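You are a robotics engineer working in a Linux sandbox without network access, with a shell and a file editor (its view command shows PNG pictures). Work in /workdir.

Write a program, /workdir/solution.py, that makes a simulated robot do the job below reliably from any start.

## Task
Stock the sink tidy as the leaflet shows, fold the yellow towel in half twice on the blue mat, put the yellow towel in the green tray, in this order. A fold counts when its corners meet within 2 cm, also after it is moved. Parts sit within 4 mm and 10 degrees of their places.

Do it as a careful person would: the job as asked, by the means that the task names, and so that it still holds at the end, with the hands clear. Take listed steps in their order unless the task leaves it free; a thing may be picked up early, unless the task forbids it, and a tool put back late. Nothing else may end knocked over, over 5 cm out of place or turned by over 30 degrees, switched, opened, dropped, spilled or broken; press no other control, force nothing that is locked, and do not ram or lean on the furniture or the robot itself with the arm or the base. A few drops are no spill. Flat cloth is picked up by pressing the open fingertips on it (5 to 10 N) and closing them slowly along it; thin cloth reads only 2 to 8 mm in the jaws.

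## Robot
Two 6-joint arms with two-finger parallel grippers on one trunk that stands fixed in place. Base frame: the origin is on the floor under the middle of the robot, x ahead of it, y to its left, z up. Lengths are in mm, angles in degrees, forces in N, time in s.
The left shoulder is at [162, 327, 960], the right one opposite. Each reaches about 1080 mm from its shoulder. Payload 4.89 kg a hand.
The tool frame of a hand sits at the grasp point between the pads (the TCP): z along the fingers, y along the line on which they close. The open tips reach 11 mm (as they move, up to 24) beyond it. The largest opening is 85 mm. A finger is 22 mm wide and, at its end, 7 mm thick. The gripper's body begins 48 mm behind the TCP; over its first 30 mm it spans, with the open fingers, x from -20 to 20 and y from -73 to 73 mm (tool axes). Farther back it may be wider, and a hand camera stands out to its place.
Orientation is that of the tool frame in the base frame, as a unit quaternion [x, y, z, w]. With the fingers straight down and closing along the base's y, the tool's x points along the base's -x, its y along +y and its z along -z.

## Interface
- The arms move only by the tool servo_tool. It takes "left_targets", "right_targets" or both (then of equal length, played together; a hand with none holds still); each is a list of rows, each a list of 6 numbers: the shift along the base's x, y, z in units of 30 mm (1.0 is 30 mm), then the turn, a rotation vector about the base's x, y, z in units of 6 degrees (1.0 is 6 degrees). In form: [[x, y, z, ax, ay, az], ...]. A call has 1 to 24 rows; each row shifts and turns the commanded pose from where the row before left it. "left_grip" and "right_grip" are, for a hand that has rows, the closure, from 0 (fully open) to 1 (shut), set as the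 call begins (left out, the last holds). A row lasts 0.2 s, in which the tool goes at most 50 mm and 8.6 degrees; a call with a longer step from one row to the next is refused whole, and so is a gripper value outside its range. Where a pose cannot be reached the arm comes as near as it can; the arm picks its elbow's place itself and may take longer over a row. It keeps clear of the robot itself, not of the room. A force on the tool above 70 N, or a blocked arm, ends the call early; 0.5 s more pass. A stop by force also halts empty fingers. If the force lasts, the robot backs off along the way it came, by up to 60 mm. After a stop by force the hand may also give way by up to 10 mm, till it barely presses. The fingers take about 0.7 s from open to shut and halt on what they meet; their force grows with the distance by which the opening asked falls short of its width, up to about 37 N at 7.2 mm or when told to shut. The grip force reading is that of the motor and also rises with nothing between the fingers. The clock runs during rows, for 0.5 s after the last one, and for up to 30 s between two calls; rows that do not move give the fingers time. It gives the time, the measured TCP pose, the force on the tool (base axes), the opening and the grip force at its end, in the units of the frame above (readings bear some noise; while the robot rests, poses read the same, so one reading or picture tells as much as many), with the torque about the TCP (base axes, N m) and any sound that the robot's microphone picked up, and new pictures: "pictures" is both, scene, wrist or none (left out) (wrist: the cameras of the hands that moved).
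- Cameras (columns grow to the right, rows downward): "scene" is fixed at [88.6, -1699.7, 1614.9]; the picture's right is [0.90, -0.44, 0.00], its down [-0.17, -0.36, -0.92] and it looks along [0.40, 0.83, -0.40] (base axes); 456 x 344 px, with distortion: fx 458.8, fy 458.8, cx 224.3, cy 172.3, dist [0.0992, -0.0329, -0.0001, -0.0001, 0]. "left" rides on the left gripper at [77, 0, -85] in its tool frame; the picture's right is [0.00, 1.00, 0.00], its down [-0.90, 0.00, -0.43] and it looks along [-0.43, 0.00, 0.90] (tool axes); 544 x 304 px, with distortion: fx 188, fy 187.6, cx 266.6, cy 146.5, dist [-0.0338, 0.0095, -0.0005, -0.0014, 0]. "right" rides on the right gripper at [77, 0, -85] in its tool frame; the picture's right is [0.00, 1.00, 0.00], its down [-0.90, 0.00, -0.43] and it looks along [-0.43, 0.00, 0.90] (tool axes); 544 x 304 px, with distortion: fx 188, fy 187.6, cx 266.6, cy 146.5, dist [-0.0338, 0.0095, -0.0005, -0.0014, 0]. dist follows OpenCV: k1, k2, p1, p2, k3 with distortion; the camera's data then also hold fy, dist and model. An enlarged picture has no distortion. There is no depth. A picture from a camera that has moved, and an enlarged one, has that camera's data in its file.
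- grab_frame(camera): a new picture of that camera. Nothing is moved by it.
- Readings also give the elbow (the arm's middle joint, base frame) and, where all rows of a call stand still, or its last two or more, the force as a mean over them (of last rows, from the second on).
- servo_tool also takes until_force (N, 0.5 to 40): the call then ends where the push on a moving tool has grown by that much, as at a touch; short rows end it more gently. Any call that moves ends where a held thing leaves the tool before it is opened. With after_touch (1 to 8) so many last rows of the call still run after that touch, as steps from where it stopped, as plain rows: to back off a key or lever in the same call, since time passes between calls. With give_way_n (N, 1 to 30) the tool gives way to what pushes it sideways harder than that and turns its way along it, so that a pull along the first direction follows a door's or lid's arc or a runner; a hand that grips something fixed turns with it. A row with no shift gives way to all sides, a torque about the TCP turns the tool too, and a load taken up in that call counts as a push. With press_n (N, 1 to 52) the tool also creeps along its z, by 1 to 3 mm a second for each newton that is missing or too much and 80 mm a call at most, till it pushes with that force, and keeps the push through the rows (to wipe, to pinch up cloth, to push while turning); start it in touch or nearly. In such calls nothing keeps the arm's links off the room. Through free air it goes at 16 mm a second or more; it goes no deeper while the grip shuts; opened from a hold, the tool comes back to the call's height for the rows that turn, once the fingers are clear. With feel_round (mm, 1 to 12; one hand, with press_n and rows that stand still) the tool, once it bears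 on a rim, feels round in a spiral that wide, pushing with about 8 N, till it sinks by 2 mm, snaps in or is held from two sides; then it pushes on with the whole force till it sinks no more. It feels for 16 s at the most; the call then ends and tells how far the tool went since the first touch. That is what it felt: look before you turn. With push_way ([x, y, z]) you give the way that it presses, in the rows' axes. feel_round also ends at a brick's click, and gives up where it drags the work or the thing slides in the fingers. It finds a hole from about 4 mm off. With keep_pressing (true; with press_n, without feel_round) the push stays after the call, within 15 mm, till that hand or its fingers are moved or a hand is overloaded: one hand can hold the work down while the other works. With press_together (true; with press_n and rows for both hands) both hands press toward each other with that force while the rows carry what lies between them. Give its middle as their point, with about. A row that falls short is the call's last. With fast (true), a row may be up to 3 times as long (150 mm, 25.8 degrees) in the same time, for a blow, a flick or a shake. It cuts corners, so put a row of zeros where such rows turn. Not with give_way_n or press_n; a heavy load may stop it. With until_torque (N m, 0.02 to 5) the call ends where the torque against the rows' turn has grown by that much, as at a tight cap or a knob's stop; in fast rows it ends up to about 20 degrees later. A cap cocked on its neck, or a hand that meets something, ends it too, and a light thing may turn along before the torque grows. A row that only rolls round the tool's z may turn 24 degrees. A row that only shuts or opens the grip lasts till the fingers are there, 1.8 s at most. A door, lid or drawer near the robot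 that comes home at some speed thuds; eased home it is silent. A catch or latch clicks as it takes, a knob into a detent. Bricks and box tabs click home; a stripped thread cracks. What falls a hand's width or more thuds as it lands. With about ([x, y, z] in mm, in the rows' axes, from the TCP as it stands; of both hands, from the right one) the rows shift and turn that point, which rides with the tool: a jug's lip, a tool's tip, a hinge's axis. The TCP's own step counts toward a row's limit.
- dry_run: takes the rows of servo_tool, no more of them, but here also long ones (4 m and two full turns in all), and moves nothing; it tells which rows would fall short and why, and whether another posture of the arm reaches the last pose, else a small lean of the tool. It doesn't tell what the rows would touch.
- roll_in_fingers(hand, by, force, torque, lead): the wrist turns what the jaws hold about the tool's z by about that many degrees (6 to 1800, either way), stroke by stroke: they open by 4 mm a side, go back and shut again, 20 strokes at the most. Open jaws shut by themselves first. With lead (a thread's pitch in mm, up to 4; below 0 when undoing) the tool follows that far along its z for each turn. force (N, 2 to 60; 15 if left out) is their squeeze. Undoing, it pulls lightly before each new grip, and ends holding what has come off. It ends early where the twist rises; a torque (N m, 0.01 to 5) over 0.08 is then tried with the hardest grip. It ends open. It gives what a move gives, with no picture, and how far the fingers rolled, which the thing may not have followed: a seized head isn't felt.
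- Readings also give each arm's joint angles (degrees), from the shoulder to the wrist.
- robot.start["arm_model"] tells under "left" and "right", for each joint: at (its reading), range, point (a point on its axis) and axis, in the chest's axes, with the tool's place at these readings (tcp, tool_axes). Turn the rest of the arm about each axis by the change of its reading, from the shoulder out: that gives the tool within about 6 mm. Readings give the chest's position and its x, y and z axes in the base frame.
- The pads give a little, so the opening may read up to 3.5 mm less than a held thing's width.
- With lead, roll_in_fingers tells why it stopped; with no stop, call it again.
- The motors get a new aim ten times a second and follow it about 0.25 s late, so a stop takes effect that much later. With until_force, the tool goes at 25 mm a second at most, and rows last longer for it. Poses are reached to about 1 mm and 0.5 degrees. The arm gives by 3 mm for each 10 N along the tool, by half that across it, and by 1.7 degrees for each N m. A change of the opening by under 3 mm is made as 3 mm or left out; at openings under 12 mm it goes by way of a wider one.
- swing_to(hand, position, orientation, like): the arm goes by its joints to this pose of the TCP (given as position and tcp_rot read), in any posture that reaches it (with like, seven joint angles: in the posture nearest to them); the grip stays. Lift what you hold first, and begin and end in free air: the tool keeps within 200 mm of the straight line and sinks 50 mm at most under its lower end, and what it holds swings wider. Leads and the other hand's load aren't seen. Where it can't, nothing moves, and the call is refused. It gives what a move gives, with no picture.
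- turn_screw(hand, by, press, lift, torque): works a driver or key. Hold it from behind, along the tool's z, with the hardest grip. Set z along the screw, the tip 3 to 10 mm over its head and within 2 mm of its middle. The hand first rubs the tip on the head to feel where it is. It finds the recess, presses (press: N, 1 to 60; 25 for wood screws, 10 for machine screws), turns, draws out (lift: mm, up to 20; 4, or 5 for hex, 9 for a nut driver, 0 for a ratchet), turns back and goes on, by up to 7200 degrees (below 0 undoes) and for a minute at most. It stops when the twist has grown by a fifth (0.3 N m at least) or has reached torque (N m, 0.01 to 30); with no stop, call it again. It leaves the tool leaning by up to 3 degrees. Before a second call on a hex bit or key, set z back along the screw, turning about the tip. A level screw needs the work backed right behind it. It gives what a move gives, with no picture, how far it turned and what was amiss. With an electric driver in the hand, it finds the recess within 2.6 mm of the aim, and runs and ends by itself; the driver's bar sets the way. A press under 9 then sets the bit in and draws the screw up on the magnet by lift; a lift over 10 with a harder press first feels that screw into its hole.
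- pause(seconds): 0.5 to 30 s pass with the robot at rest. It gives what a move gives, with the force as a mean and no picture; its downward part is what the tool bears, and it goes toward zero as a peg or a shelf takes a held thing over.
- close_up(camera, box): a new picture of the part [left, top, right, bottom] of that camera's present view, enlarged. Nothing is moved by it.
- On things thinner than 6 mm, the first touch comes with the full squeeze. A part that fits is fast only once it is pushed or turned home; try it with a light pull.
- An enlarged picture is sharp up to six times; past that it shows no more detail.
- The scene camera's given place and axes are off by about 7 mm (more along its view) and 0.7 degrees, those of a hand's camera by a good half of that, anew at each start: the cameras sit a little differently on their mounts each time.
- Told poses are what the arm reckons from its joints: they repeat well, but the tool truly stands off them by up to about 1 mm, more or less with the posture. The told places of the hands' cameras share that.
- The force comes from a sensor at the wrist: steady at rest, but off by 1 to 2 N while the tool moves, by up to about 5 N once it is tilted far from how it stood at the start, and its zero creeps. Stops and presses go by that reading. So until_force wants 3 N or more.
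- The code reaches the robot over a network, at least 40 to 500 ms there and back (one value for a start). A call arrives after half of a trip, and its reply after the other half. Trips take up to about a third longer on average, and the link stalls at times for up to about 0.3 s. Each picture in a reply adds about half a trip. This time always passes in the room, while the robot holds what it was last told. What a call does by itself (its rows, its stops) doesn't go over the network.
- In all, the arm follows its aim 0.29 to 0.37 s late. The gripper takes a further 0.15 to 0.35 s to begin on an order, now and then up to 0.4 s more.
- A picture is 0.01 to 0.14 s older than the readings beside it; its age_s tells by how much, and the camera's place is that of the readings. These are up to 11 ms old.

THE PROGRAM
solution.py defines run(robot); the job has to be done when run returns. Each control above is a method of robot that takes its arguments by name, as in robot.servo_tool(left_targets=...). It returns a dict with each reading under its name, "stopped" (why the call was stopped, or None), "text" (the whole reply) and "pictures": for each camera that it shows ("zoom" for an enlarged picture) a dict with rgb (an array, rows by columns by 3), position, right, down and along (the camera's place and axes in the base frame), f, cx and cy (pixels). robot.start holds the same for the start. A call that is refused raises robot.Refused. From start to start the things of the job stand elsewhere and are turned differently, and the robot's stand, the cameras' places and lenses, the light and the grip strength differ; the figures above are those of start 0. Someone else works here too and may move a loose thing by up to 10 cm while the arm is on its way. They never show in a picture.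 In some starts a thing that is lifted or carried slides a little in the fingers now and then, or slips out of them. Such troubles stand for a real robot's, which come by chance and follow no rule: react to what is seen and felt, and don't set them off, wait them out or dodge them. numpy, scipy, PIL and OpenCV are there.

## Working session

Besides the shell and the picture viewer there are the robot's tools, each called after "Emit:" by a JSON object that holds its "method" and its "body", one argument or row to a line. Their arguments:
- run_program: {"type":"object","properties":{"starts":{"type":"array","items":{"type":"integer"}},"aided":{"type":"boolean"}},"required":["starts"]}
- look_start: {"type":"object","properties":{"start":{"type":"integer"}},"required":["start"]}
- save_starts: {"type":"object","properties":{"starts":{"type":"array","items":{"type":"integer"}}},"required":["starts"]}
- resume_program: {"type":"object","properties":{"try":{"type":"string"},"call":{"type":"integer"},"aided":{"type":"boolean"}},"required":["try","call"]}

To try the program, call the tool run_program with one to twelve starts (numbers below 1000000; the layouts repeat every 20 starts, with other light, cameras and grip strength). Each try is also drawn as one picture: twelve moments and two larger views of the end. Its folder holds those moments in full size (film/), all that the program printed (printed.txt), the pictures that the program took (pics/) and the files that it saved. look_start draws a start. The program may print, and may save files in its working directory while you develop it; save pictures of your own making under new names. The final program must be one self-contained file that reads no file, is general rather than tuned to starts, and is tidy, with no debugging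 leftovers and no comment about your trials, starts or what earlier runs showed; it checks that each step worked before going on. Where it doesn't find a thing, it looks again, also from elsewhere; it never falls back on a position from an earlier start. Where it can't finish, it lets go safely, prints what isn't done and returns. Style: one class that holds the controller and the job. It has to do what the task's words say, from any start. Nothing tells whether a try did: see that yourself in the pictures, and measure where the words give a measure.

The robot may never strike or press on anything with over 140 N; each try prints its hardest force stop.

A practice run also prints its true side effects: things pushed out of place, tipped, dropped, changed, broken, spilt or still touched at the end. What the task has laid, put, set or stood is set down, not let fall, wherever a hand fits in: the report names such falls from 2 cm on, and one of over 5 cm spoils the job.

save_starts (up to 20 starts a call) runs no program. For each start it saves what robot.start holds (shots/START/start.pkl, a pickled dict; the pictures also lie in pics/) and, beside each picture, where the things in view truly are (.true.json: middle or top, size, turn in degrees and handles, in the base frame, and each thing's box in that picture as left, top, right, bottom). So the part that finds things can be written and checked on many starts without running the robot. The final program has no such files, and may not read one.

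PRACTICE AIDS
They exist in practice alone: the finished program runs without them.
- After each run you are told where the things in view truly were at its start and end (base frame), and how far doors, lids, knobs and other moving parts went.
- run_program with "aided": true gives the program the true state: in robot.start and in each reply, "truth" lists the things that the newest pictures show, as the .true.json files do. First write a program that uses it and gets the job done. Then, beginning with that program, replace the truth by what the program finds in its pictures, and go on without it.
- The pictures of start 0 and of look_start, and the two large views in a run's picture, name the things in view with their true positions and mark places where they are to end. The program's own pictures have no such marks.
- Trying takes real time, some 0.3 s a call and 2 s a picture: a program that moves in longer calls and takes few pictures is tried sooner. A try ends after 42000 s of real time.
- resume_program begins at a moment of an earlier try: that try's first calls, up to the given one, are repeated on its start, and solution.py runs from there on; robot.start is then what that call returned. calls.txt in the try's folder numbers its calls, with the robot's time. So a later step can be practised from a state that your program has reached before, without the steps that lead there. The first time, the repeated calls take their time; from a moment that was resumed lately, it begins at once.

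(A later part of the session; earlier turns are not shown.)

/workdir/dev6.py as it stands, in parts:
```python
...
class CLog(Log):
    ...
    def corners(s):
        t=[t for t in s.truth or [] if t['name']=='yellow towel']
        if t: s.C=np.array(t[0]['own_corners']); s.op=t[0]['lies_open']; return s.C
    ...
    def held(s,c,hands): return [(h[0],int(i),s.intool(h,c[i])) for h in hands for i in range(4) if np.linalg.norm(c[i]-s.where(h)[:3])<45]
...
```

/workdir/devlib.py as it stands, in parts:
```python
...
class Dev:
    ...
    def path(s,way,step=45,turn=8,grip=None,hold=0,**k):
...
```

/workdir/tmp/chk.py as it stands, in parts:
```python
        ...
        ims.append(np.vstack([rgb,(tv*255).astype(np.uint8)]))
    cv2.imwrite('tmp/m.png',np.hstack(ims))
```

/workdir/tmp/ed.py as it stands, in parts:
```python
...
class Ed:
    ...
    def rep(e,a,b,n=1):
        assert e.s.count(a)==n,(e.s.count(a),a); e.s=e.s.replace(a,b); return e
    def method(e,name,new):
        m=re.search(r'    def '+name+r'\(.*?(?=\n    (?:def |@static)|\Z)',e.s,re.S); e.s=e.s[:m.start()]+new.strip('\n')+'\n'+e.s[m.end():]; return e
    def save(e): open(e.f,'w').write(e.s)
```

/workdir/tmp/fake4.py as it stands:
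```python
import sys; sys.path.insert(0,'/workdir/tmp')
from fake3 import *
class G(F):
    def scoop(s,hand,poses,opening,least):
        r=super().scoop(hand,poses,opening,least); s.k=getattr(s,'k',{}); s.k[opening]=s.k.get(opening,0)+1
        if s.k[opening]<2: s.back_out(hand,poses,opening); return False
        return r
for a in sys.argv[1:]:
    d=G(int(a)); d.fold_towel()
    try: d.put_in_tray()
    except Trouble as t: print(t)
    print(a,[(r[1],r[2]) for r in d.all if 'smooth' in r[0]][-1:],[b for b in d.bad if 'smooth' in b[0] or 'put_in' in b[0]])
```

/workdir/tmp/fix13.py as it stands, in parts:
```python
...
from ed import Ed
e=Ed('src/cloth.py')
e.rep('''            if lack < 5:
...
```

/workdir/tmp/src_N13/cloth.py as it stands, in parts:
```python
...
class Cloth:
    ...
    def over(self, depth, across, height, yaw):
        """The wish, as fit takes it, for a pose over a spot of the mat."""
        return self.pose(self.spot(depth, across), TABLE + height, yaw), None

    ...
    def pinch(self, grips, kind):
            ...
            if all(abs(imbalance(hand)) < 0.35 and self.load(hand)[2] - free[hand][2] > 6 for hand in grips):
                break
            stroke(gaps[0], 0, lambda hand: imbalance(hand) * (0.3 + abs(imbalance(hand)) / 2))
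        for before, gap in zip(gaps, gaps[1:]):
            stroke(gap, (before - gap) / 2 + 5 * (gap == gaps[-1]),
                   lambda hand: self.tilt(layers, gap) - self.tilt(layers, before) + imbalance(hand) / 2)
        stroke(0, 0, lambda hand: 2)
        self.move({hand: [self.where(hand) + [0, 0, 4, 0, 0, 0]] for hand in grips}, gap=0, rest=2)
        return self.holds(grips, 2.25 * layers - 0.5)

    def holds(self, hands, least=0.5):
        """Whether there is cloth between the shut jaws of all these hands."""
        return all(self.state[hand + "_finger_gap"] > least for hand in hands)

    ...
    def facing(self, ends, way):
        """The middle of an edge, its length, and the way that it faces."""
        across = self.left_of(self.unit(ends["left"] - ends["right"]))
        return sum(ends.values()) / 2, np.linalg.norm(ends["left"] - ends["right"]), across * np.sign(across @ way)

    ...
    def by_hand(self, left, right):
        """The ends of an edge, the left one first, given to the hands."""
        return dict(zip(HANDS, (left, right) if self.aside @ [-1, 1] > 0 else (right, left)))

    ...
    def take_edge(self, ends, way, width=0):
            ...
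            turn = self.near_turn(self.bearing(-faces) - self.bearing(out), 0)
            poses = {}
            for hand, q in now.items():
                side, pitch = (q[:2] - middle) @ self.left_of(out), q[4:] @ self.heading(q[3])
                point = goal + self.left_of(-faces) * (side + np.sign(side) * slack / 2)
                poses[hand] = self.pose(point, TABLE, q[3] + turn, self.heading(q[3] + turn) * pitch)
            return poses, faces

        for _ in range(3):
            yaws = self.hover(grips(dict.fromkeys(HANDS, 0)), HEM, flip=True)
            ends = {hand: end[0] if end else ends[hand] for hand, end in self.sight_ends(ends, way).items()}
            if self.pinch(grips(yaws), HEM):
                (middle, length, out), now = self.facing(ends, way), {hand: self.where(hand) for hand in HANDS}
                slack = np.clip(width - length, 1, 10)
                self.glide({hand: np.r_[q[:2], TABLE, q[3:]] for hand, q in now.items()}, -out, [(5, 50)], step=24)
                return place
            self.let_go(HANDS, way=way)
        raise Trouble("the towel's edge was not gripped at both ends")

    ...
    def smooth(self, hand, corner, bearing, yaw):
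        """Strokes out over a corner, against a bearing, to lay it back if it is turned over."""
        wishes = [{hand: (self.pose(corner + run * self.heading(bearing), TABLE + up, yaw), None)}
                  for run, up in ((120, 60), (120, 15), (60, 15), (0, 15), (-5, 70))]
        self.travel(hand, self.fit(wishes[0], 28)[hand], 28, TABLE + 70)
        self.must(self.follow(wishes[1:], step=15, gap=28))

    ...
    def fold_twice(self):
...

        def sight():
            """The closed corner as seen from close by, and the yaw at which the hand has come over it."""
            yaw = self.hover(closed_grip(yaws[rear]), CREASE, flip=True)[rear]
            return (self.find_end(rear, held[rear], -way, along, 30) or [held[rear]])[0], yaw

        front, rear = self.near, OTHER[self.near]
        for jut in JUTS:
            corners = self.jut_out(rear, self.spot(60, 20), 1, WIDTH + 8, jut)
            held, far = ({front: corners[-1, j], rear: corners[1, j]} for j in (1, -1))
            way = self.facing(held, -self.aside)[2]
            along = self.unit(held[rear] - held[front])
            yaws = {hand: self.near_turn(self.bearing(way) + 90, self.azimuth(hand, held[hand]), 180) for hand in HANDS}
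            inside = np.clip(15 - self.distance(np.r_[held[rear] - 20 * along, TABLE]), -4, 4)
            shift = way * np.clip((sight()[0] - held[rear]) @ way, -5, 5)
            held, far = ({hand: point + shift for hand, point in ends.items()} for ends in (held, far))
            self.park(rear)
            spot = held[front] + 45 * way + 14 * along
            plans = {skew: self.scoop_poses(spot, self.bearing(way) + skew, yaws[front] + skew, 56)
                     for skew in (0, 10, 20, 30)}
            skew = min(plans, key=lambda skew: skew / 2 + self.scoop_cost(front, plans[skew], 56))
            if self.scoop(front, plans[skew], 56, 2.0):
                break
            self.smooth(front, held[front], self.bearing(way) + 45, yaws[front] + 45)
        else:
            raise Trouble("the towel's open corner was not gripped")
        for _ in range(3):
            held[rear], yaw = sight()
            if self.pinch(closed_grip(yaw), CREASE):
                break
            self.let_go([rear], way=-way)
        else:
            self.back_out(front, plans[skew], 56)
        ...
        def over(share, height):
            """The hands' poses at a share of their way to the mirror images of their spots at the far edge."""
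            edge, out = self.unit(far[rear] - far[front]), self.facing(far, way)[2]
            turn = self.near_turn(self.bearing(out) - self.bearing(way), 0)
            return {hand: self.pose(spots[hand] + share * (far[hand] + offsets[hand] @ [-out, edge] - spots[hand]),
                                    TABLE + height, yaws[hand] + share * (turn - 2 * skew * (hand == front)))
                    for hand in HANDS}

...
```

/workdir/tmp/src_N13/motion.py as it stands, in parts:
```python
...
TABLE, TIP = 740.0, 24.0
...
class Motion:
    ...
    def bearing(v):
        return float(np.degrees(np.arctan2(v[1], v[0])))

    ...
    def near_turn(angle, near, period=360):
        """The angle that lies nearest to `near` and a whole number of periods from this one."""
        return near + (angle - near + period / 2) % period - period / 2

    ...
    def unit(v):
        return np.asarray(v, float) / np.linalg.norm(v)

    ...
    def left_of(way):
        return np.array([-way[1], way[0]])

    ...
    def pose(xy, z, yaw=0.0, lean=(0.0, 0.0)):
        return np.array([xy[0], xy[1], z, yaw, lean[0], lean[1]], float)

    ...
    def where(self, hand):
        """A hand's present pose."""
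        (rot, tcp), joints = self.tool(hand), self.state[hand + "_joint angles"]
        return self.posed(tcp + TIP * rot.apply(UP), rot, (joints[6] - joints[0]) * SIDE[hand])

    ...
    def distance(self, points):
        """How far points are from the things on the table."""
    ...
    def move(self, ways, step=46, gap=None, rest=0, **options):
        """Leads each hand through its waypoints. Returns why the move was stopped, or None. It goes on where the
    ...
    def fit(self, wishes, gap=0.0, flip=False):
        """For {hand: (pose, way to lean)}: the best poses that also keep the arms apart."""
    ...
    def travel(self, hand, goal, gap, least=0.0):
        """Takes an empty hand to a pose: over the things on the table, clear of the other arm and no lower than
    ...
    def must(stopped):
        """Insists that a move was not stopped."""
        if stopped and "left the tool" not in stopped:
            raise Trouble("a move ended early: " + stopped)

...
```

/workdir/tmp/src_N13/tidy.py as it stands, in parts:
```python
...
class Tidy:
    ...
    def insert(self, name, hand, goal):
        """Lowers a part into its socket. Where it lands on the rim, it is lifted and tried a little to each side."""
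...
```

```bash
cd /workdir; cat > tmp/fix14.py <<'EOF'
import sys; sys.path.insert(0,'tmp')
from ed import Ed
e=Ed('src/cloth.py')
e.method('smooth','''    def smooth(self, ends, way):
        """Strokes out to the ends of an edge that faces `way`, low enough to lay back a hem that is turned over."""
        middle, _, out = self.facing(ends, way)
        along, yaw = self.left_of(out), self.near_turn(self.bearing(out) + 90, 0, 180)
        runs = {hand: 100 * out + 22 * self.unit(end - middle) for hand, end in ends.items()}
        poses = self.fit({hand: (self.pose(0.8 * end + 0.2 * middle - runs[hand], TABLE + 5, yaw), along)
                          for hand, end in ends.items()}, 28, True)
        for hand in sorted(poses, key=lambda hand: np.linalg.norm((self.where(hand) - poses[hand])[:2])):
            poses[hand][2] += 11 * abs(np.sin(np.radians(poses[hand][4:] @ along)))
            self.travel(hand, poses[hand] + [0, 0, 55, 0, 0, 0], 28, TABLE + 70)
        stroke = (0, 12), (0, 0), (1, 0), (1.1, 45), (1.1, 85)
        self.must(self.move({hand: [q + [*share * runs[hand], up, 0, 0, 0] for share, up in stroke]
                             for hand, q in poses.items()}, step=12))
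''')
e.rep('''            self.smooth(front, held[front], self.bearing(way) + 45, yaws[front] + 45)
''','''            self.smooth(self.by_hand(corners[-1, 1], corners[-1, -1]), -self.back)
''',1)
e.rep('''        return self.holds(grips, 2.25 * layers - 0.5)''','''        return self.holds(grips, 1.75)''',1)
e.rep('''        def sight():
            """The closed corner''','''        def intrusion(room):
            """How far inside the towel's side the outer finger sets down, to have so much room from the things."""
            return np.clip(room - self.distance(np.r_[held[rear] - 20 * along, TABLE]), -4, 4)

        def sight():
            """The closed corner''',1)
e.rep('''            inside = np.clip(15 - self.distance(np.r_[held[rear] - 20 * along, TABLE]), -4, 4)
''','''            inside = intrusion(15)
''',1)
e.rep('''        for _ in range(3):
            held[rear], yaw = sight()
''','''        for room in (15, 10, 10, 13):
            held[rear], yaw = sight()
            inside = intrusion(room)
''',1)
e.save()
EOF
python3 tmp/fix14.py; python3 tmp/wrap.py src/tidy.py src/cloth.py; grep -n "def smooth" -B3 -A18 src/cloth.py | cut -c1-130 | sed -n '1,5p;16,24p'; sed -i "s/\[(r\[1\],r\[2\]) for r in d.all if 'smooth' in r\[0\]\]\[-1:\],\[b for b in d.bad if 'smooth' in b\[0\] or 'put_in' in b\[0\]\]/[(r[1],r[2],r[3]) for r in d.all if 'smooth' in r[0]][-1:],[b for b in d.bad if 'fold_twice' in b[0] and 'back_out' not in b[0]]/; s/except Trouble as t: print(t)/except Trouble as t: pass/" tmp/fake4.py
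(timeout 200 python3 tmp/fake4.py 0 3 5 6 11 4 > tmp/f4a.txt 2>&1 &) ; timeout 200 python3 tmp/fake4.py 13 15 18 9 2 17 2>&1 | cut -c1-520; sleep 4; cut -c1-520 tmp/f4a.txt
```

```text
587-        self.jaws([hand], opening)
588-        self.must(self.move({hand: poses[-2::-1] + self.where(hand) - poses[-1]}, step=15))
589-
590:    def smooth(self, ends, way):
591-        """Strokes out to the ends of an edge that faces `way`, low enough to lay back a hem that is turned over."""
602-                             for hand, q in poses.items()}, step=12))
603-
604-    def flatten(self, anew):
605-        """Lays the towel out again, from one end and then from the other, till its back edge lies flat and free; with
606-        `anew` it does so at least once. Returns that edge's ends."""
607-        for attempt in range(4):
608-            rim, corners, flaws = self.find_quad("right", self.spot(170))
13 [({'l': [573, -24, 830, -80, 0, 0], 'r': [615, -256, 830, -80, 0, 0]}, [[58, 151], [39, 230]], 47)] []
15 [({'l': [573, 74, 830, -80, 0, 0], 'r': [615, -158, 830, -80, 0, 0]}, [[60, 204], [60, 194]], 47)] []
18 [({'l': [592, -277, 830, 10, 0, 0], 'r': [824, -235, 832, 10, -8, -1]}, [[60, 38], [61, 88]], 20)] []
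9 [({'l': [573, -1, 830, -80, 0, 0], 'r': [615, -233, 830, -80, 0, 0]}, [[60, 165], [60, 222]], 47)] []
2 [({'l': [573, -26, 830, -80, 0, 0], 'r': [615, -258, 830, -80, 0, 0]}, [[60, 150], [47, 230]], 47)] []
17 [({'l': [573, -4, 830, -80, 0, 0], 'r': [615, -236, 830, -80, 0, 0]}, [[60, 163], [60, 223]], 47)] []
0 [({'l': [573, -57, 830, -80, 0, 0], 'r': [615, -289, 830, -80, 0, 0]}, [[60, 132], [60, 239]], 47)] []
3 [({'l': [601, -277, 830, 10, 0, 0], 'r': [833, -235, 832, 10, -8, -1]}, [[60, 33], [61, 80]], 20)] []
5 [({'l': [573, -132, 830, -80, 0, 0], 'r': [615, -364, 830, -80, 0, 0]}, [[60, 84], [51, 254]], 47)] []
6 [({'l': [589, -277, 830, 10, 0, 0], 'r': [821, -235, 832, 10, -8, -1]}, [[60, 40], [35, 91]], 20)] []
11 [({'l': [573, -36, 830, -80, 0, 0], 'r': [615, -268, 830, -80, 0, 0]}, [[57, 144], [23, 233]], 47)] []
4 [({'l': [573, -107, 830, -80, 0, 0], 'r': [615, -339, 830, -80, 0, 0]}, [[60, 100], [60, 250]], 47)] []
```

```bash
cd /workdir; cp -r src tmp/src_N14; python3 build.py solution.py; python3 -c "import ast;ast.parse(open('solution.py').read())"; awk 'length>120' solution.py | wc -l; diff tmp/solution_085.py solution.py; md5sum solution.py
```

```text
0
1270c1270
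<         return self.holds(grips, 2.25 * layers - 0.5)
---
>         return self.holds(grips, 1.75)
1606,1611c1606,1618
<     def smooth(self, hand, corner, bearing, yaw):
<         """Strokes out over a corner, against a bearing, to lay it back if it is turned over."""
<         wishes = [{hand: (self.pose(corner + run * self.heading(bearing), TABLE + up, yaw), None)}
<                   for run, up in ((120, 60), (120, 15), (60, 15), (0, 15), (-5, 70))]
<         self.travel(hand, self.fit(wishes[0], 28)[hand], 28, TABLE + 70)
<         self.must(self.follow(wishes[1:], step=15, gap=28))
---
>     def smooth(self, ends, way):
>         """Strokes out to the ends of an edge that faces `way`, low enough to lay back a hem that is turned over."""
>         middle, _, out = self.facing(ends, way)
>         along, yaw = self.left_of(out), self.near_turn(self.bearing(out) + 90, 0, 180)
>         runs = {hand: 100 * out + 22 * self.unit(end - middle) for hand, end in ends.items()}
>         poses = self.fit({hand: (self.pose(0.8 * end + 0.2 * middle - runs[hand], TABLE + 5, yaw), along)
>                           for hand, end in ends.items()}, 28, True)
>         for hand in sorted(poses, key=lambda hand: np.linalg.norm((self.where(hand) - poses[hand])[:2])):
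>             poses[hand][2] += 11 * abs(np.sin(np.radians(poses[hand][4:] @ along)))
>             self.travel(hand, poses[hand] + [0, 0, 55, 0, 0, 0], 28, TABLE + 70)
>         stroke = (0, 12), (0, 0), (1, 0), (1.1, 45), (1.1, 85)
>         self.must(self.move({hand: [q + [*share * runs[hand], up, 0, 0, 0] for share, up in stroke]
>                              for hand, q in poses.items()}, step=12))
1684a1692,1695
>         def intrusion(room):
>             """How far inside the towel's side the outer finger sets down, to have so much room from the things."""
>             return np.clip(room - self.distance(np.r_[held[rear] - 20 * along, TABLE]), -4, 4)
> 
1697c1708
<             inside = np.clip(15 - self.distance(np.r_[held[rear] - 20 * along, TABLE]), -4, 4)
---
>             inside = intrusion(15)
1707c1718
<             self.smooth(front, held[front], self.bearing(way) + 45, yaws[front] + 45)
---
>             self.smooth(self.by_hand(corners[-1, 1], corners[-1, -1]), -self.back)
1710c1721
<         for _ in range(3):
---
>         for room in (15, 10, 10, 13):
1711a1723
>             inside = intrusion(room)
75d285d336d18a777f875fa6b9195eee  solution.py
```

Emit:
{"method": "run_program", "body": {
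  "starts": [564,571,572,573,574,575,576,577,578,579,580,581],
  "aided": false
}}

```text
start 564: the program ran to its end; ended at 359 s after 195 calls; force stops 0; side effects: none; picture: runs/086_start564/film.png
truly, at the start (base frame, mm): white sink tidy middle [815.0, 54.0, 762.0], turned -89.0 degrees; small dish soap bottle middle [940.0, 148.0, 808.0], turned -89.0 degrees; wooden palm brush middle [862.0, 147.0, 775.0], turned 91.0 degrees; black sink stopper middle [788.0, 146.0, 760.0], turned 91.0 degrees; blue scouring block middle [726.0, 145.0, 765.0], turned -89.0 degrees; pink soap bar middle [671.0, 144.0, 764.0], turned -89.0 degrees; yellow towel middle [837.0, -228.0, 760.0], its own corners [[784.0, -155.0, 743.0], [948.0, -145.0, 742.0], [913.0, -233.0, 767.0], [741.0, -312.0, 741.0]], 25% lying open; linen tray top [854.0, -522.0, 744.0], turned -90.0 degrees; green tray middle [854.0, -522.0, 754.0], turned -90.0 degrees; small brown tray middle [813.0, 104.0, 746.0], turned -89.0 degrees
truly, at the end (base frame, mm): white sink tidy middle [815.0, 54.0, 762.0], turned -89.0 degrees; small dish soap bottle middle [924.0, 56.0, 815.0], turned -89.0 degrees; wooden palm brush middle [861.0, 55.0, 782.0], turned 91.0 degrees; black sink stopper middle [803.0, 55.0, 767.0], turned 91.0 degrees; blue scouring block middle [750.0, 54.0, 772.0], turned -89.0 degrees; pink soap bar middle [699.0, 53.0, 771.0], turned -89.0 degrees; yellow towel middle [861.0, -529.0, 748.0], its own corners [[757.0, -589.0, 754.0], [761.0, -594.0, 745.0], [759.0, -592.0, 747.0], [759.0, -595.0, 755.0]], 27% lying open; blue mat top [860.0, -215.0, 740.0], turned -90.0 degrees; linen tray top [854.0, -522.0, 744.0], turned -90.0 degrees
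truly, parts that move: brown pizza box left lid wing turns from 90 (shut) to 0 (open) degrees: 0 at the start, 0 to 0 on the way, 0 at the end; brown pizza box lid flap turns from 90 (shut) to 0 (open) degrees: 0 at the start, 0 to 0 on the way, 0 at the end; brown pizza box lid turns from 90 (shut) to 0 (open) degrees: 0 at the start, 0 to 0 on the way, 0 at the end; brown pizza box right lid wing turns from 90 (shut) to 0 (open) degrees: 0 at the start, 0 to 0 on the way, 0 at the end

start 571: the program ran to its end; ended at 430 s after 217 calls; force stops 0; side effects: none; picture: runs/086_start571/film.png
truly, at the start (base frame, mm): white sink tidy middle [829.0, 105.0, 762.0], turned -84.0 degrees; small dish soap bottle middle [946.0, 209.0, 808.0], turned -84.0 degrees; wooden palm brush middle [868.0, 202.0, 775.0], turned 96.0 degrees; black sink stopper middle [795.0, 194.0, 760.0], turned 96.0 degrees; blue scouring block middle [733.0, 188.0, 765.0], turned -84.0 degrees; pink soap bar middle [678.0, 182.0, 764.0], turned -84.0 degrees; yellow towel middle [837.0, -177.0, 760.0], its own corners [[784.0, -105.0, 743.0], [948.0, -94.0, 742.0], [913.0, -183.0, 767.0], [742.0, -261.0, 741.0]], 25% lying open; linen tray top [792.0, -416.0, 744.0], turned -105.0 degrees; green tray middle [792.0, -416.0, 754.0], turned -105.0 degrees; small brown tray middle [823.0, 155.0, 746.0], turned -84.0 degrees
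truly, at the end (base frame, mm): white sink tidy middle [829.0, 105.0, 762.0], turned -84.0 degrees; small dish soap bottle middle [937.0, 115.0, 815.0], turned -84.0 degrees; wooden palm brush middle [875.0, 109.0, 782.0], turned 96.0 degrees; black sink stopper middle [816.0, 104.0, 767.0], turned 96.0 degrees; blue scouring block middle [764.0, 98.0, 772.0], turned -84.0 degrees; pink soap bar middle [714.0, 94.0, 771.0], turned -84.0 degrees; yellow towel middle [800.0, -423.0, 749.0], its own corners [[686.0, -463.0, 752.0], [688.0, -460.0, 745.0], [686.0, -459.0, 746.0], [687.0, -472.0, 755.0]], 27% lying open; blue mat top [860.0, -165.0, 740.0], turned -90.0 degrees; linen tray top [792.0, -416.0, 744.0], turned -105.0 degrees
truly, parts that move: brown pizza box left lid wing turns from 90 (shut) to 0 (open) degrees: 0 at the start, 0 to 0 on the way, 0 at the end; brown pizza box lid flap turns from 90 (shut) to 0 (open) degrees: 0 at the start, 0 to 0 on the way, 0 at the end; brown pizza box lid turns from 90 (shut) to 0 (open) degrees: 0 at the start, 0 to 0 on the way, 0 at the end; brown pizza box right lid wing turns from 90 (shut) to 0 (open) degrees: 0 at the start, 0 to 0 on the way, 0 at the end

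start 572: the program ran to its end; ended at 353 s after 196 calls; force stops 0; side effects: none; picture: runs/086_start572/film.png
truly, at the start (base frame, mm): white sink tidy middle [805.0, 155.0, 762.0], turned -85.0 degrees; small dish soap bottle middle [923.0, 258.0, 808.0], turned -85.0 degrees; wooden palm brush middle [846.0, 251.0, 775.0], turned 95.0 degrees; black sink stopper middle [772.0, 245.0, 760.0], turned 95.0 degrees; blue scouring block middle [710.0, 239.0, 765.0], turned -85.0 degrees; pink soap bar middle [655.0, 235.0, 764.0], turned -85.0 degrees; yellow towel middle [837.0, -128.0, 760.0], its own corners [[784.0, -55.0, 743.0], [948.0, -45.0, 742.0], [913.0, -133.0, 767.0], [741.0, -212.0, 741.0]], 25% lying open; linen tray top [903.0, -399.0, 744.0], turned -106.0 degrees; small brown tray middle [799.0, 205.0, 746.0], turned -85.0 degrees
truly, at the end (base frame, mm): white sink tidy middle [805.0, 155.0, 762.0], turned -85.0 degrees; small dish soap bottle middle [914.0, 165.0, 815.0], turned -85.0 degrees; wooden palm brush middle [851.0, 160.0, 782.0], turned 95.0 degrees; black sink stopper middle [792.0, 154.0, 767.0], turned 95.0 degrees; blue scouring block middle [740.0, 149.0, 772.0], turned -85.0 degrees; pink soap bar middle [690.0, 145.0, 771.0], turned -85.0 degrees; yellow towel middle [904.0, -404.0, 749.0], its own corners [[799.0, -445.0, 772.0], [794.0, -444.0, 745.0], [792.0, -443.0, 749.0], [797.0, -434.0, 754.0]], 27% lying open; blue mat top [860.0, -115.0, 740.0], turned -90.0 degrees; linen tray top [903.0, -399.0, 744.0], turned -106.0 degrees
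truly, parts that move: brown pizza box left lid wing turns from 90 (shut) to 0 (open) degrees: 0 at the start, 0 to 0 on the way, 0 at the end; brown pizza box lid turns from 90 (shut) to 0 (open) degrees: 0 at the start, 0 to 0 on the way, 0 at the end; brown pizza box right lid wing turns from 90 (shut) to 0 (open) degrees: 0 at the start, 0 to 0 on the way, 0 at the end

start 573: the program ran to its end; ended at 386 s after 203 calls; force stops 0; side effects: none; picture: runs/086_start573/film.png
truly, at the start (base frame, mm): white sink tidy middle [800.0, 115.0, 762.0], turned -92.0 degrees; small dish soap bottle middle [931.0, 202.0, 808.0], turned -92.0 degrees; wooden palm brush middle [853.0, 205.0, 775.0], turned 88.0 degrees; black sink stopper middle [779.0, 208.0, 760.0], turned 88.0 degrees; blue scouring block middle [717.0, 210.0, 765.0], turned -92.0 degrees; pink soap bar middle [662.0, 212.0, 764.0], turned -92.0 degrees; yellow towel middle [837.0, -178.0, 760.0], its own corners [[784.0, -105.0, 743.0], [948.0, -95.0, 742.0], [913.0, -183.0, 767.0], [741.0, -262.0, 741.0]], 25% lying open; linen tray top [801.0, -421.0, 744.0], turned -111.0 degrees; small brown tray middle [801.0, 165.0, 746.0], turned -92.0 degrees; green tray middle [801.0, -421.0, 754.0], turned -111.0 degrees
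truly, at the end (base frame, mm): white sink tidy middle [801.0, 115.0, 762.0], turned -92.0 degrees; small dish soap bottle middle [911.0, 110.0, 815.0], turned -93.0 degrees; wooden palm brush middle [846.0, 112.0, 782.0], turned 88.0 degrees; black sink stopper middle [789.0, 115.0, 767.0], turned 87.0 degrees; blue scouring block middle [735.0, 117.0, 772.0], turned -93.0 degrees; pink soap bar middle [686.0, 118.0, 771.0], turned -92.0 degrees; yellow towel middle [802.0, -431.0, 748.0], its own corners [[685.0, -457.0, 754.0], [684.0, -459.0, 745.0], [686.0, -457.0, 747.0], [685.0, -463.0, 756.0]], 27% lying open; blue mat top [860.0, -165.0, 740.0], turned -90.0 degrees; linen tray top [801.0, -421.0, 744.0], turned -111.0 degrees

start 574: the program ran to its end; ended at 423 s after 191 calls; force stops 0; side effects: none; picture: runs/086_start574/film.png
truly, at the start (base frame, mm): white sink tidy middle [871.0, 230.0, 762.0], turned -77.0 degrees; small dish soap bottle middle [974.0, 349.0, 808.0], turned -77.0 degrees; wooden palm brush middle [898.0, 331.0, 775.0], turned 103.0 degrees; black sink stopper middle [826.0, 314.0, 760.0], turned 103.0 degrees; blue scouring block middle [765.0, 299.0, 765.0], turned -77.0 degrees; pink soap bar middle [712.0, 287.0, 764.0], turned -77.0 degrees; yellow towel middle [837.0, -78.0, 760.0], its own corners [[784.0, -5.0, 743.0], [948.0, 5.0, 742.0], [913.0, -83.0, 767.0], [741.0, -162.0, 741.0]], 25% lying open; linen tray top [859.0, -405.0, 744.0], turned -85.0 degrees; green tray middle [859.0, -405.0, 754.0], turned -85.0 degrees; small brown tray middle [859.0, 278.0, 746.0], turned -77.0 degrees
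truly, at the end (base frame, mm): white sink tidy middle [871.0, 230.0, 762.0], turned -77.0 degrees; small dish soap bottle middle [978.0, 255.0, 815.0], turned -76.0 degrees; wooden palm brush middle [916.0, 241.0, 782.0], turned 103.0 degrees; black sink stopper middle [859.0, 227.0, 767.0], turned 104.0 degrees; blue scouring block middle [808.0, 215.0, 772.0], turned -76.0 degrees; pink soap bar middle [759.0, 204.0, 771.0], turned -76.0 degrees; yellow towel middle [869.0, -409.0, 748.0], its own corners [[777.0, -480.0, 754.0], [777.0, -488.0, 745.0], [773.0, -486.0, 746.0], [779.0, -487.0, 755.0]], 26% lying open; blue mat top [860.0, -65.0, 740.0], turned -90.0 degrees; linen tray top [859.0, -405.0, 744.0], turned -85.0 degrees
truly, parts that move: brown pizza box lid flap turns from 90 (shut) to 0 (open) degrees: 0 at the start, 0 to 0 on the way, 0 at the end; brown pizza box left lid wing turns from 90 (shut) to 0 (open) degrees: 0 at the start, 0 to 0 on the way, 0 at the end; brown pizza box lid turns from 90 (shut) to 0 (open) degrees: 0 at the start, 0 to 0 on the way, 0 at the end; brown pizza box right lid wing turns from 90 (shut) to 0 (open) degrees: 0 at the start, 0 to 0 on the way, 0 at the end

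start 575: the program ran to its end; ended at 385 s after 204 calls; force stops 0; side effects: none; picture: runs/086_start575/film.png
truly, at the start (base frame, mm): white sink tidy middle [804.0, 208.0, 762.0], turned -97.0 degrees; small dish soap bottle middle [941.0, 284.0, 808.0], turned -97.0 degrees; wooden palm brush middle [864.0, 294.0, 775.0], turned 83.0 degrees; black sink stopper middle [790.0, 303.0, 760.0], turned 83.0 degrees; blue scouring block middle [729.0, 310.0, 765.0], turned -97.0 degrees; pink soap bar middle [674.0, 317.0, 764.0], turned -97.0 degrees; yellow towel middle [837.0, -77.0, 760.0], its own corners [[784.0, -5.0, 743.0], [948.0, 5.0, 742.0], [917.0, -87.0, 762.0], [742.0, -161.0, 741.0]], 25% lying open; linen tray top [882.0, -304.0, 744.0], turned -114.0 degrees; small brown tray middle [809.0, 258.0, 746.0], turned -97.0 degrees
truly, at the end (base frame, mm): white sink tidy middle [805.0, 210.0, 762.0], turned -97.0 degrees; small dish soap bottle middle [913.0, 196.0, 815.0], turned -98.0 degrees; wooden palm brush middle [850.0, 204.0, 782.0], turned 83.0 degrees; black sink stopper middle [791.0, 211.0, 767.0], turned 83.0 degrees; blue scouring block middle [741.0, 218.0, 772.0], turned -97.0 degrees; pink soap bar middle [690.0, 224.0, 771.0], turned -97.0 degrees; yellow towel middle [886.0, -318.0, 748.0], its own corners [[769.0, -343.0, 755.0], [771.0, -349.0, 745.0], [768.0, -346.0, 747.0], [769.0, -348.0, 755.0]], 27% lying open; blue mat top [860.0, -65.0, 740.0], turned -90.0 degrees; linen tray top [882.0, -308.0, 744.0], turned -113.0 degrees
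truly, parts that move: brown pizza box left lid wing turns from 90 (shut) to 0 (open) degrees: 0 at the start, 0 to 0 on the way, 0 at the end; brown pizza box lid flap turns from 90 (shut) to 0 (open) degrees: 0 at the start, 0 to 0 on the way, 0 at the end; brown pizza box lid turns from 90 (shut) to 0 (open) degrees: 0 at the start, 0 to 0 on the way, 0 at the end; brown pizza box right lid wing turns from 90 (shut) to 0 (open) degrees: 0 at the start, 0 to 0 on the way, 0 at the end
Trying again: the block slipped out of the fingers.

start 576: the program ran to its end; ended at 394 s after 211 calls; force stops 0; side effects: none; picture: runs/086_start576/film.png
truly, at the start (base frame, mm): white sink tidy middle [842.0, 24.0, 762.0], turned -79.0 degrees; small dish soap bottle middle [950.0, 138.0, 808.0], turned -79.0 degrees; wooden palm brush middle [873.0, 124.0, 775.0], turned 101.0 degrees; black sink stopper middle [801.0, 110.0, 760.0], turned 101.0 degrees; blue scouring block middle [740.0, 99.0, 765.0], turned -79.0 degrees; pink soap bar middle [686.0, 89.0, 764.0], turned -79.0 degrees; yellow towel middle [837.0, -278.0, 760.0], its own corners [[784.0, -205.0, 743.0], [948.0, -195.0, 742.0], [913.0, -283.0, 767.0], [741.0, -362.0, 741.0]], 25% lying open; linen tray top [815.0, -530.0, 744.0], turned -87.0 degrees
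truly, at the end (base frame, mm): white sink tidy middle [842.0, 24.0, 762.0], turned -79.0 degrees; small dish soap bottle middle [950.0, 45.0, 815.0], turned -79.0 degrees; wooden palm brush middle [888.0, 33.0, 782.0], turned 101.0 degrees; black sink stopper middle [831.0, 22.0, 767.0], turned 100.0 degrees; blue scouring block middle [779.0, 13.0, 772.0], turned -80.0 degrees; pink soap bar middle [729.0, 2.0, 771.0], turned -80.0 degrees; yellow towel middle [828.0, -542.0, 748.0], its own corners [[731.0, -609.0, 754.0], [733.0, -618.0, 745.0], [732.0, -617.0, 746.0], [734.0, -615.0, 755.0]], 26% lying open; blue mat top [860.0, -265.0, 740.0], turned -90.0 degrees; linen tray top [815.0, -530.0, 744.0], turned -87.0 degrees
truly, parts that move: brown pizza box lid flap turns from 90 (shut) to 0 (open) degrees: 0 at the start, 0 to 0 on the way, 0 at the end; brown pizza box left lid wing turns from 90 (shut) to 0 (open) degrees: 0 at the start, 0 to 0 on the way, 0 at the end; brown pizza box lid turns from 90 (shut) to 0 (open) degrees: 0 at the start, 0 to 0 on the way, 0 at the end; brown pizza box back wall turns from 90 (shut) to 0 (open) degrees: -0 at the start, -0 to -0 on the way, -0 at the end; brown pizza box right lid wing turns from 90 (shut) to 0 (open) degrees: 0 at the start, 0 to 0 on the way, 0 at the end
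Trying again: the soap is no longer where it was.

start 577: the program ran to its end; ended at 392 s after 204 calls; force stops 0; side effects: none; picture: runs/086_start577/film.png
truly, at the start (base frame, mm): white sink tidy middle [820.0, 162.0, 762.0], turned -84.0 degrees; small dish soap bottle middle [937.0, 266.0, 808.0], turned -84.0 degrees; wooden palm brush middle [859.0, 258.0, 775.0], turned 96.0 degrees; black sink stopper middle [786.0, 251.0, 760.0], turned 96.0 degrees; blue scouring block middle [724.0, 245.0, 765.0], turned -84.0 degrees; pink soap bar middle [669.0, 239.0, 764.0], turned -84.0 degrees; yellow towel middle [837.0, -127.0, 760.0], its own corners [[784.0, -55.0, 743.0], [948.0, -44.0, 742.0], [913.0, -133.0, 767.0], [742.0, -211.0, 741.0]], 25% lying open; blue mat top [860.0, -115.0, 740.0], turned -90.0 degrees; linen tray top [872.0, -385.0, 744.0], turned -85.0 degrees; small brown tray middle [814.0, 211.0, 746.0], turned -84.0 degrees; green tray middle [872.0, -385.0, 754.0], turned -85.0 degrees
truly, at the end (base frame, mm): white sink tidy middle [820.0, 162.0, 762.0], turned -84.0 degrees; small dish soap bottle middle [929.0, 171.0, 815.0], turned -85.0 degrees; wooden palm brush middle [865.0, 166.0, 782.0], turned 96.0 degrees; black sink stopper middle [806.0, 160.0, 767.0], turned 96.0 degrees; blue scouring block middle [755.0, 155.0, 772.0], turned -84.0 degrees; pink soap bar middle [704.0, 150.0, 771.0], turned -84.0 degrees; yellow towel middle [885.0, -395.0, 747.0], its own corners [[793.0, -468.0, 752.0], [795.0, -477.0, 745.0], [793.0, -477.0, 747.0], [800.0, -478.0, 757.0]], 27% lying open; blue mat top [860.0, -115.0, 740.0], turned -90.0 degrees; linen tray top [872.0, -385.0, 744.0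], turned -85.0 degrees

start 578: the program ran to its end; ended at 395 s after 220 calls; force stops 0; side effects: none; picture: runs/086_start578/film.png
truly, at the start (base frame, mm): white sink tidy middle [431.0, -6.0, 762.0], turned 3.0 degrees; small dish soap bottle middle [332.0, 116.0, 808.0], turned 3.0 degrees; wooden palm brush middle [336.0, 38.0, 775.0], turned -177.0 degrees; black sink stopper middle [340.0, -36.0, 760.0], turned -177.0 degrees; blue scouring block middle [343.0, -97.0, 765.0], turned 3.0 degrees; pink soap bar middle [346.0, -152.0, 764.0], turned 3.0 degrees; yellow towel middle [728.0, -13.0, 760.0], its own corners [[655.0, -66.0, 743.0], [645.0, 98.0, 742.0], [733.0, 63.0, 767.0], [812.0, -109.0, 741.0]], 25% lying open; blue mat top [715.0, 10.0, 740.0], turned 0.0 degrees; linen tray top [1025.0, 1.0, 744.0], turned -13.0 degrees; sink tidy leaflet middle [453.0, 357.0, 873.0], turned -3.0 degrees; small brown tray middle [381.0, -9.0, 746.0], turned 3.0 degrees
truly, at the end (base frame, mm): white sink tidy middle [431.0, -6.0, 762.0], turned 3.0 degrees; small dish soap bottle middle [425.0, 103.0, 815.0], turned 2.0 degrees; wooden palm brush middle [428.0, 39.0, 782.0], turned -177.0 degrees; black sink stopper middle [431.0, -18.0, 767.0], turned -176.0 degrees; blue scouring block middle [433.0, -71.0, 772.0], turned 3.0 degrees; pink soap bar middle [438.0, -122.0, 771.0], turned 3.0 degrees; yellow towel middle [1036.0, -2.0, 748.0], its own corners [[1053.0, -118.0, 754.0], [1060.0, -120.0, 745.0], [1058.0, -122.0, 746.0], [1061.0, -120.0, 756.0]], 27% lying open; blue mat top [715.0, 10.0, 740.0], turned 0.0 degrees; linen tray top [1025.0, 1.0, 744.0], turned -13.0 degrees; sink tidy leaflet middle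 [453.0, 357.0, 873.0], turned -3.0 degrees
truly, parts that move: brown pizza box left lid wing turns from 90 (shut) to 0 (open) degrees: 0 at the start, 0 to 0 on the way, 0 at the end; brown pizza box left back ear turns from 90 (shut) to 0 (open) degrees: 0 at the start, 0 to 0 on the way, 0 at the end; brown pizza box left side turns from 90 (shut) to 0 (open) degrees: 0 at the start, 0 to 0 on the way, 0 at the end; brown pizza box left front ear turns from 90 (shut) to 0 (open) degrees: 0 at the start, 0 to 0 on the way, 0 at the end

start 579: the program ran to its end; ended at 484 s after 233 calls; force stops 0; side effects: none; picture: runs/086_start579/film.png
truly, at the start (base frame, mm): white sink tidy middle [811.0, 200.0, 762.0], turned -92.0 degrees; small dish soap bottle middle [941.0, 287.0, 808.0], turned -92.0 degrees; wooden palm brush middle [863.0, 290.0, 775.0], turned 88.0 degrees; black sink stopper middle [789.0, 293.0, 760.0], turned 88.0 degrees; blue scouring block middle [727.0, 295.0, 765.0], turned -92.0 degrees; pink soap bar middle [672.0, 297.0, 764.0], turned -92.0 degrees; yellow towel middle [837.0, -78.0, 760.0], its own corners [[784.0, -5.0, 743.0], [948.0, 5.0, 742.0], [913.0, -83.0, 767.0], [741.0, -162.0, 741.0]], 25% lying open; linen tray top [846.0, -406.0, 744.0], turned -83.0 degrees; small brown tray middle [811.0, 250.0, 746.0], turned -92.0 degrees
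truly, at the end (base frame, mm): white sink tidy middle [811.0, 200.0, 762.0], turned -92.0 degrees; small dish soap bottle middle [921.0, 196.0, 815.0], turned -92.0 degrees; wooden palm brush middle [858.0, 198.0, 782.0], turned 87.0 degrees; black sink stopper middle [799.0, 200.0, 767.0], turned 88.0 degrees; blue scouring block middle [747.0, 202.0, 772.0], turned -92.0 degrees; pink soap bar middle [696.0, 203.0, 771.0], turned -92.0 degrees; yellow towel middle [847.0, -416.0, 748.0], its own corners [[759.0, -496.0, 752.0], [761.0, -504.0, 745.0], [761.0, -501.0, 747.0], [770.0, -503.0, 755.0]], 27% lying open; blue mat top [860.0, -65.0, 740.0], turned -90.0 degrees; linen tray top [846.0, -406.0, 744.0], turned -83.0 degrees
truly, parts that move: brown pizza box left lid wing turns from 90 (shut) to 0 (open) degrees: 0 at the start, 0 to 0 on the way, 0 at the end; brown pizza box lid flap turns from 90 (shut) to 0 (open) degrees: 0 at the start, 0 to 0 on the way, 0 at the end; brown pizza box lid turns from 90 (shut) to 0 (open) degrees: 0 at the start, 0 to 0 on the way, 0 at the end; brown pizza box right lid wing turns from 90 (shut) to 0 (open) degrees: 0 at the start, 0 to 0 on the way, 0 at the end
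Trying again: the brush is no longer where it was.
Trying again: the soap is no longer where it was.

start 580: the program ran to its end; ended at 458 s after 230 calls; force stops 0; side effects: none; picture: runs/086_start580/film.png
truly, at the start (base frame, mm): white sink tidy middle [868.0, 111.0, 762.0], turned -85.0 degrees; small dish soap bottle middle [986.0, 213.0, 808.0], turned -85.0 degrees; wooden palm brush middle [908.0, 207.0, 775.0], turned 95.0 degrees; black sink stopper middle [835.0, 200.0, 760.0], turned 95.0 degrees; blue scouring block middle [773.0, 195.0, 765.0], turned -85.0 degrees; pink soap bar middle [718.0, 190.0, 764.0], turned -85.0 degrees; yellow towel middle [837.0, -177.0, 760.0], its own corners [[784.0, -105.0, 743.0], [948.0, -94.0, 742.0], [913.0, -183.0, 767.0], [742.0, -261.0, 741.0]], 25% lying open; linen tray top [835.0, -457.0, 744.0], turned -68.0 degrees; green tray middle [835.0, -457.0, 754.0], turned -68.0 degrees
truly, at the end (base frame, mm): white sink tidy middle [868.0, 110.0, 762.0], turned -85.0 degrees; small dish soap bottle middle [977.0, 120.0, 815.0], turned -84.0 degrees; wooden palm brush middle [914.0, 113.0, 782.0], turned 96.0 degrees; black sink stopper middle [856.0, 109.0, 767.0], turned 96.0 degrees; blue scouring block middle [804.0, 105.0, 772.0], turned -86.0 degrees; pink soap bar middle [753.0, 99.0, 771.0], turned -85.0 degrees; yellow towel middle [849.0, -464.0, 748.0], its own corners [[780.0, -561.0, 753.0], [785.0, -566.0, 745.0], [784.0, -566.0, 747.0], [785.0, -567.0, 755.0]], 26% lying open; blue mat top [860.0, -165.0, 740.0], turned -90.0 degrees; linen tray top [835.0, -457.0, 744.0], turned -68.0 degrees
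truly, parts that move: brown pizza box lid flap turns from 90 (shut) to 0 (open) degrees: 0 at the start, 0 to 0 on the way, 0 at the end; brown pizza box left lid wing turns from 90 (shut) to 0 (open) degrees: 0 at the start, 0 to 0 on the way, 0 at the end; brown pizza box lid turns from 90 (shut) to 0 (open) degrees: 0 at the start, 0 to 0 on the way, 0 at the end; brown pizza box right lid wing turns from 90 (shut) to 0 (open) degrees: 0 at the start, 0 to 0 on the way, 0 at the end; brown pizza box left back ear turns from 90 (shut) to 0 (open) degrees: 0 at the start, 0 to 0 on the way, 0 at the end; brown pizza box back wall turns from 90 (shut) to 0 (open) degrees: -0 at the start, -0 to -0 on the way, -0 at the end
Trying again: the brush is no longer where it was.
Trying again: the block sat askew.

start 581: the program ran to its end; ended at 365 s after 206 calls; force stops 0; side effects: none; picture: runs/086_start581/film.png
truly, at the start (base frame, mm): white sink tidy middle [856.0, 110.0, 762.0], turned -91.0 degrees; small dish soap bottle middle [985.0, 199.0, 808.0], turned -91.0 degrees; wooden palm brush middle [907.0, 201.0, 775.0], turned 89.0 degrees; black sink stopper middle [833.0, 202.0, 760.0], turned 89.0 degrees; blue scouring block middle [771.0, 203.0, 765.0], turned -91.0 degrees; pink soap bar middle [716.0, 204.0, 764.0], turned -91.0 degrees; yellow towel middle [837.0, -178.0, 760.0], its own corners [[784.0, -105.0, 743.0], [948.0, -95.0, 742.0], [913.0, -183.0, 767.0], [741.0, -262.0, 741.0]], 25% lying open; linen tray top [805.0, -458.0, 744.0], turned -75.0 degrees; green tray middle [805.0, -458.0, 754.0], turned -75.0 degrees; small brown tray middle [856.0, 160.0, 746.0], turned -91.0 degrees
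truly, at the end (base frame, mm): white sink tidy middle [856.0, 110.0, 762.0], turned -91.0 degrees; small dish soap bottle middle [966.0, 108.0, 815.0], turned -91.0 degrees; wooden palm brush middle [902.0, 109.0, 782.0], turned 89.0 degrees; black sink stopper middle [845.0, 110.0, 767.0], turned 89.0 degrees; blue scouring block middle [791.0, 111.0, 772.0], turned -92.0 degrees; pink soap bar middle [740.0, 111.0, 771.0], turned -92.0 degrees; yellow towel middle [818.0, -467.0, 748.0], its own corners [[738.0, -557.0, 753.0], [746.0, -563.0, 745.0], [745.0, -563.0, 747.0], [742.0, -562.0, 754.0]], 27% lying open; blue mat top [860.0, -165.0, 740.0], turned -90.0 degrees; linen tray top [805.0, -458.0, 744.0], turned -75.0 degrees
```

```bash
cd /workdir; md5sum solution.py runs/086_start581/solution.py; cp solution.py tmp/solution_086.py; python3 - <<'EOF'
import numpy as np, itertools, cv2, glob
R={564:((815,54,-89),[(924,56,-89),(861,55,91),(803,55,91),(750,54,-89),(699,53,-89)],[[757,-589,754],[761,-594,745],[759,-592,747],[759,-595,755]]),
571:((829,105,-84),[(937,115,-84),(875,109,96),(816,104,96),(764,98,-84),(714,94,-84)],[[686,-463,752],[688,-460,745],[686,-459,746],[687,-472,755]]),
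572:((805,155,-85),[(914,165,-85),(851,160,95),(792,154,95),(740,149,-85),(690,145,-85)],[[799,-445,772],[794,-444,745],[792,-443,749],[797,-434,754]]),
573:((801,115,-92),[(911,110,-93),(846,112,88),(789,115,87),(735,117,-93),(686,118,-92)],[[685,-457,754],[684,-459,745],[686,-457,747],[685,-463,756]]),
574:((871,230,-77),[(978,255,-76),(916,241,103),(859,227,104),(808,215,-76),(759,204,-76)],[[777,-480,754],[777,-488,745],[773,-486,746],[779,-487,755]]),
575:((805,210,-97),[(913,196,-98),(850,204,83),(791,211,83),(741,218,-97),(690,224,-97)],[[769,-343,755],[771,-349,745],[768,-346,747],[769,-348,755]]),
576:((842,24,-79),[(950,45,-79),(888,33,101),(831,22,100),(779,13,-80),(729,2,-80)],[[731,-609,754],[733,-618,745],[732,-617,746],[734,-615,755]]),
577:((820,162,-84),[(929,171,-85),(865,166,96),(806,160,96),(755,155,-84),(704,150,-84)],[[793,-468,752],[795,-477,745],[793,-477,747],[800,-478,757]]),
578:((431,-6,3),[(425,103,2),(428,39,-177),(431,-18,-176),(433,-71,3),(438,-122,3)],[[1053,-118,754],[1060,-120,745],[1058,-122,746],[1061,-120,756]]),
579:((811,200,-92),[(921,196,-92),(858,198,87),(799,200,88),(747,202,-92),(696,203,-92)],[[759,-496,752],[761,-504,745],[761,-501,747],[770,-503,755]]),
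580:((868,110,-85),[(977,120,-84),(914,113,96),(856,109,96),(804,105,-86),(753,99,-85)],[[780,-561,753],[785,-566,745],[784,-566,747],[785,-567,755]]),
581:((856,110,-91),[(966,108,-91),(902,109,89),(845,110,89),(791,111,-92),(740,111,-92)],[[738,-557,753],[746,-563,745],[745,-563,747],[742,-562,754]])}
for k,(t,P,C) in R.items():
    a=np.radians(t[2]+90); u=np.array([np.cos(a),np.sin(a)])
    off=[np.linalg.norm(np.array(p[:2])-t[:2]-s*u) for p,s in zip(P,(109.6,46.3,-12.1,-64,-115))]
    print(k,'corners',round(max(np.linalg.norm(np.subtract(a,b)) for a,b in itertools.combinations(C,2)),1),'parts mm',round(max(off),1),'deg',max(abs((p[2]-t[2]+90)%180-90) for p in P))
ims=[]
for k in R:
    fs=sorted(glob.glob(f'runs/086_start{k}/pics/*_zoom.png')); im=cv2.imread(fs[-1]); s=min(440/im.shape[1],260/im.shape[0]); im=cv2.resize(im,None,fx=s,fy=s,interpolation=cv2.INTER_AREA)
    t=np.zeros((260,440,3),np.uint8); t[:im.shape[0],:im.shape[1]]=im; cv2.putText(t,str(k),(3,16),0,.6,(255,255,255),2); ims.append(t)
cv2.imwrite('tmp/m.png',np.vstack([np.hstack(ims[i:i+4]) for i in range(0,12,4)]))
EOF
```

```text
75d285d336d18a777f875fa6b9195eee  solution.py
75d285d336d18a777f875fa6b9195eee  runs/086_start581/solution.py
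564 corners 11.0 parts mm 1.5 deg 0
571 corners 15.8 parts mm 1.8 deg 0
572 corners 27.5 parts mm 1.3 deg 0
573 corners 11.7 parts mm 2.1 deg 1
574 corners 12.0 parts mm 0.9 deg 1
575 corners 11.8 parts mm 2.0 deg 1
576 corners 12.9 parts mm 1.2 deg 1
577 corners 13.2 parts mm 2.5 deg 1
578 corners 11.6 parts mm 1.7 deg 1
579 corners 13.5 parts mm 1.0 deg 1
580 corners 10.7 parts mm 1.1 deg 1
581 corners 12.8 parts mm 1.4 deg 1
```

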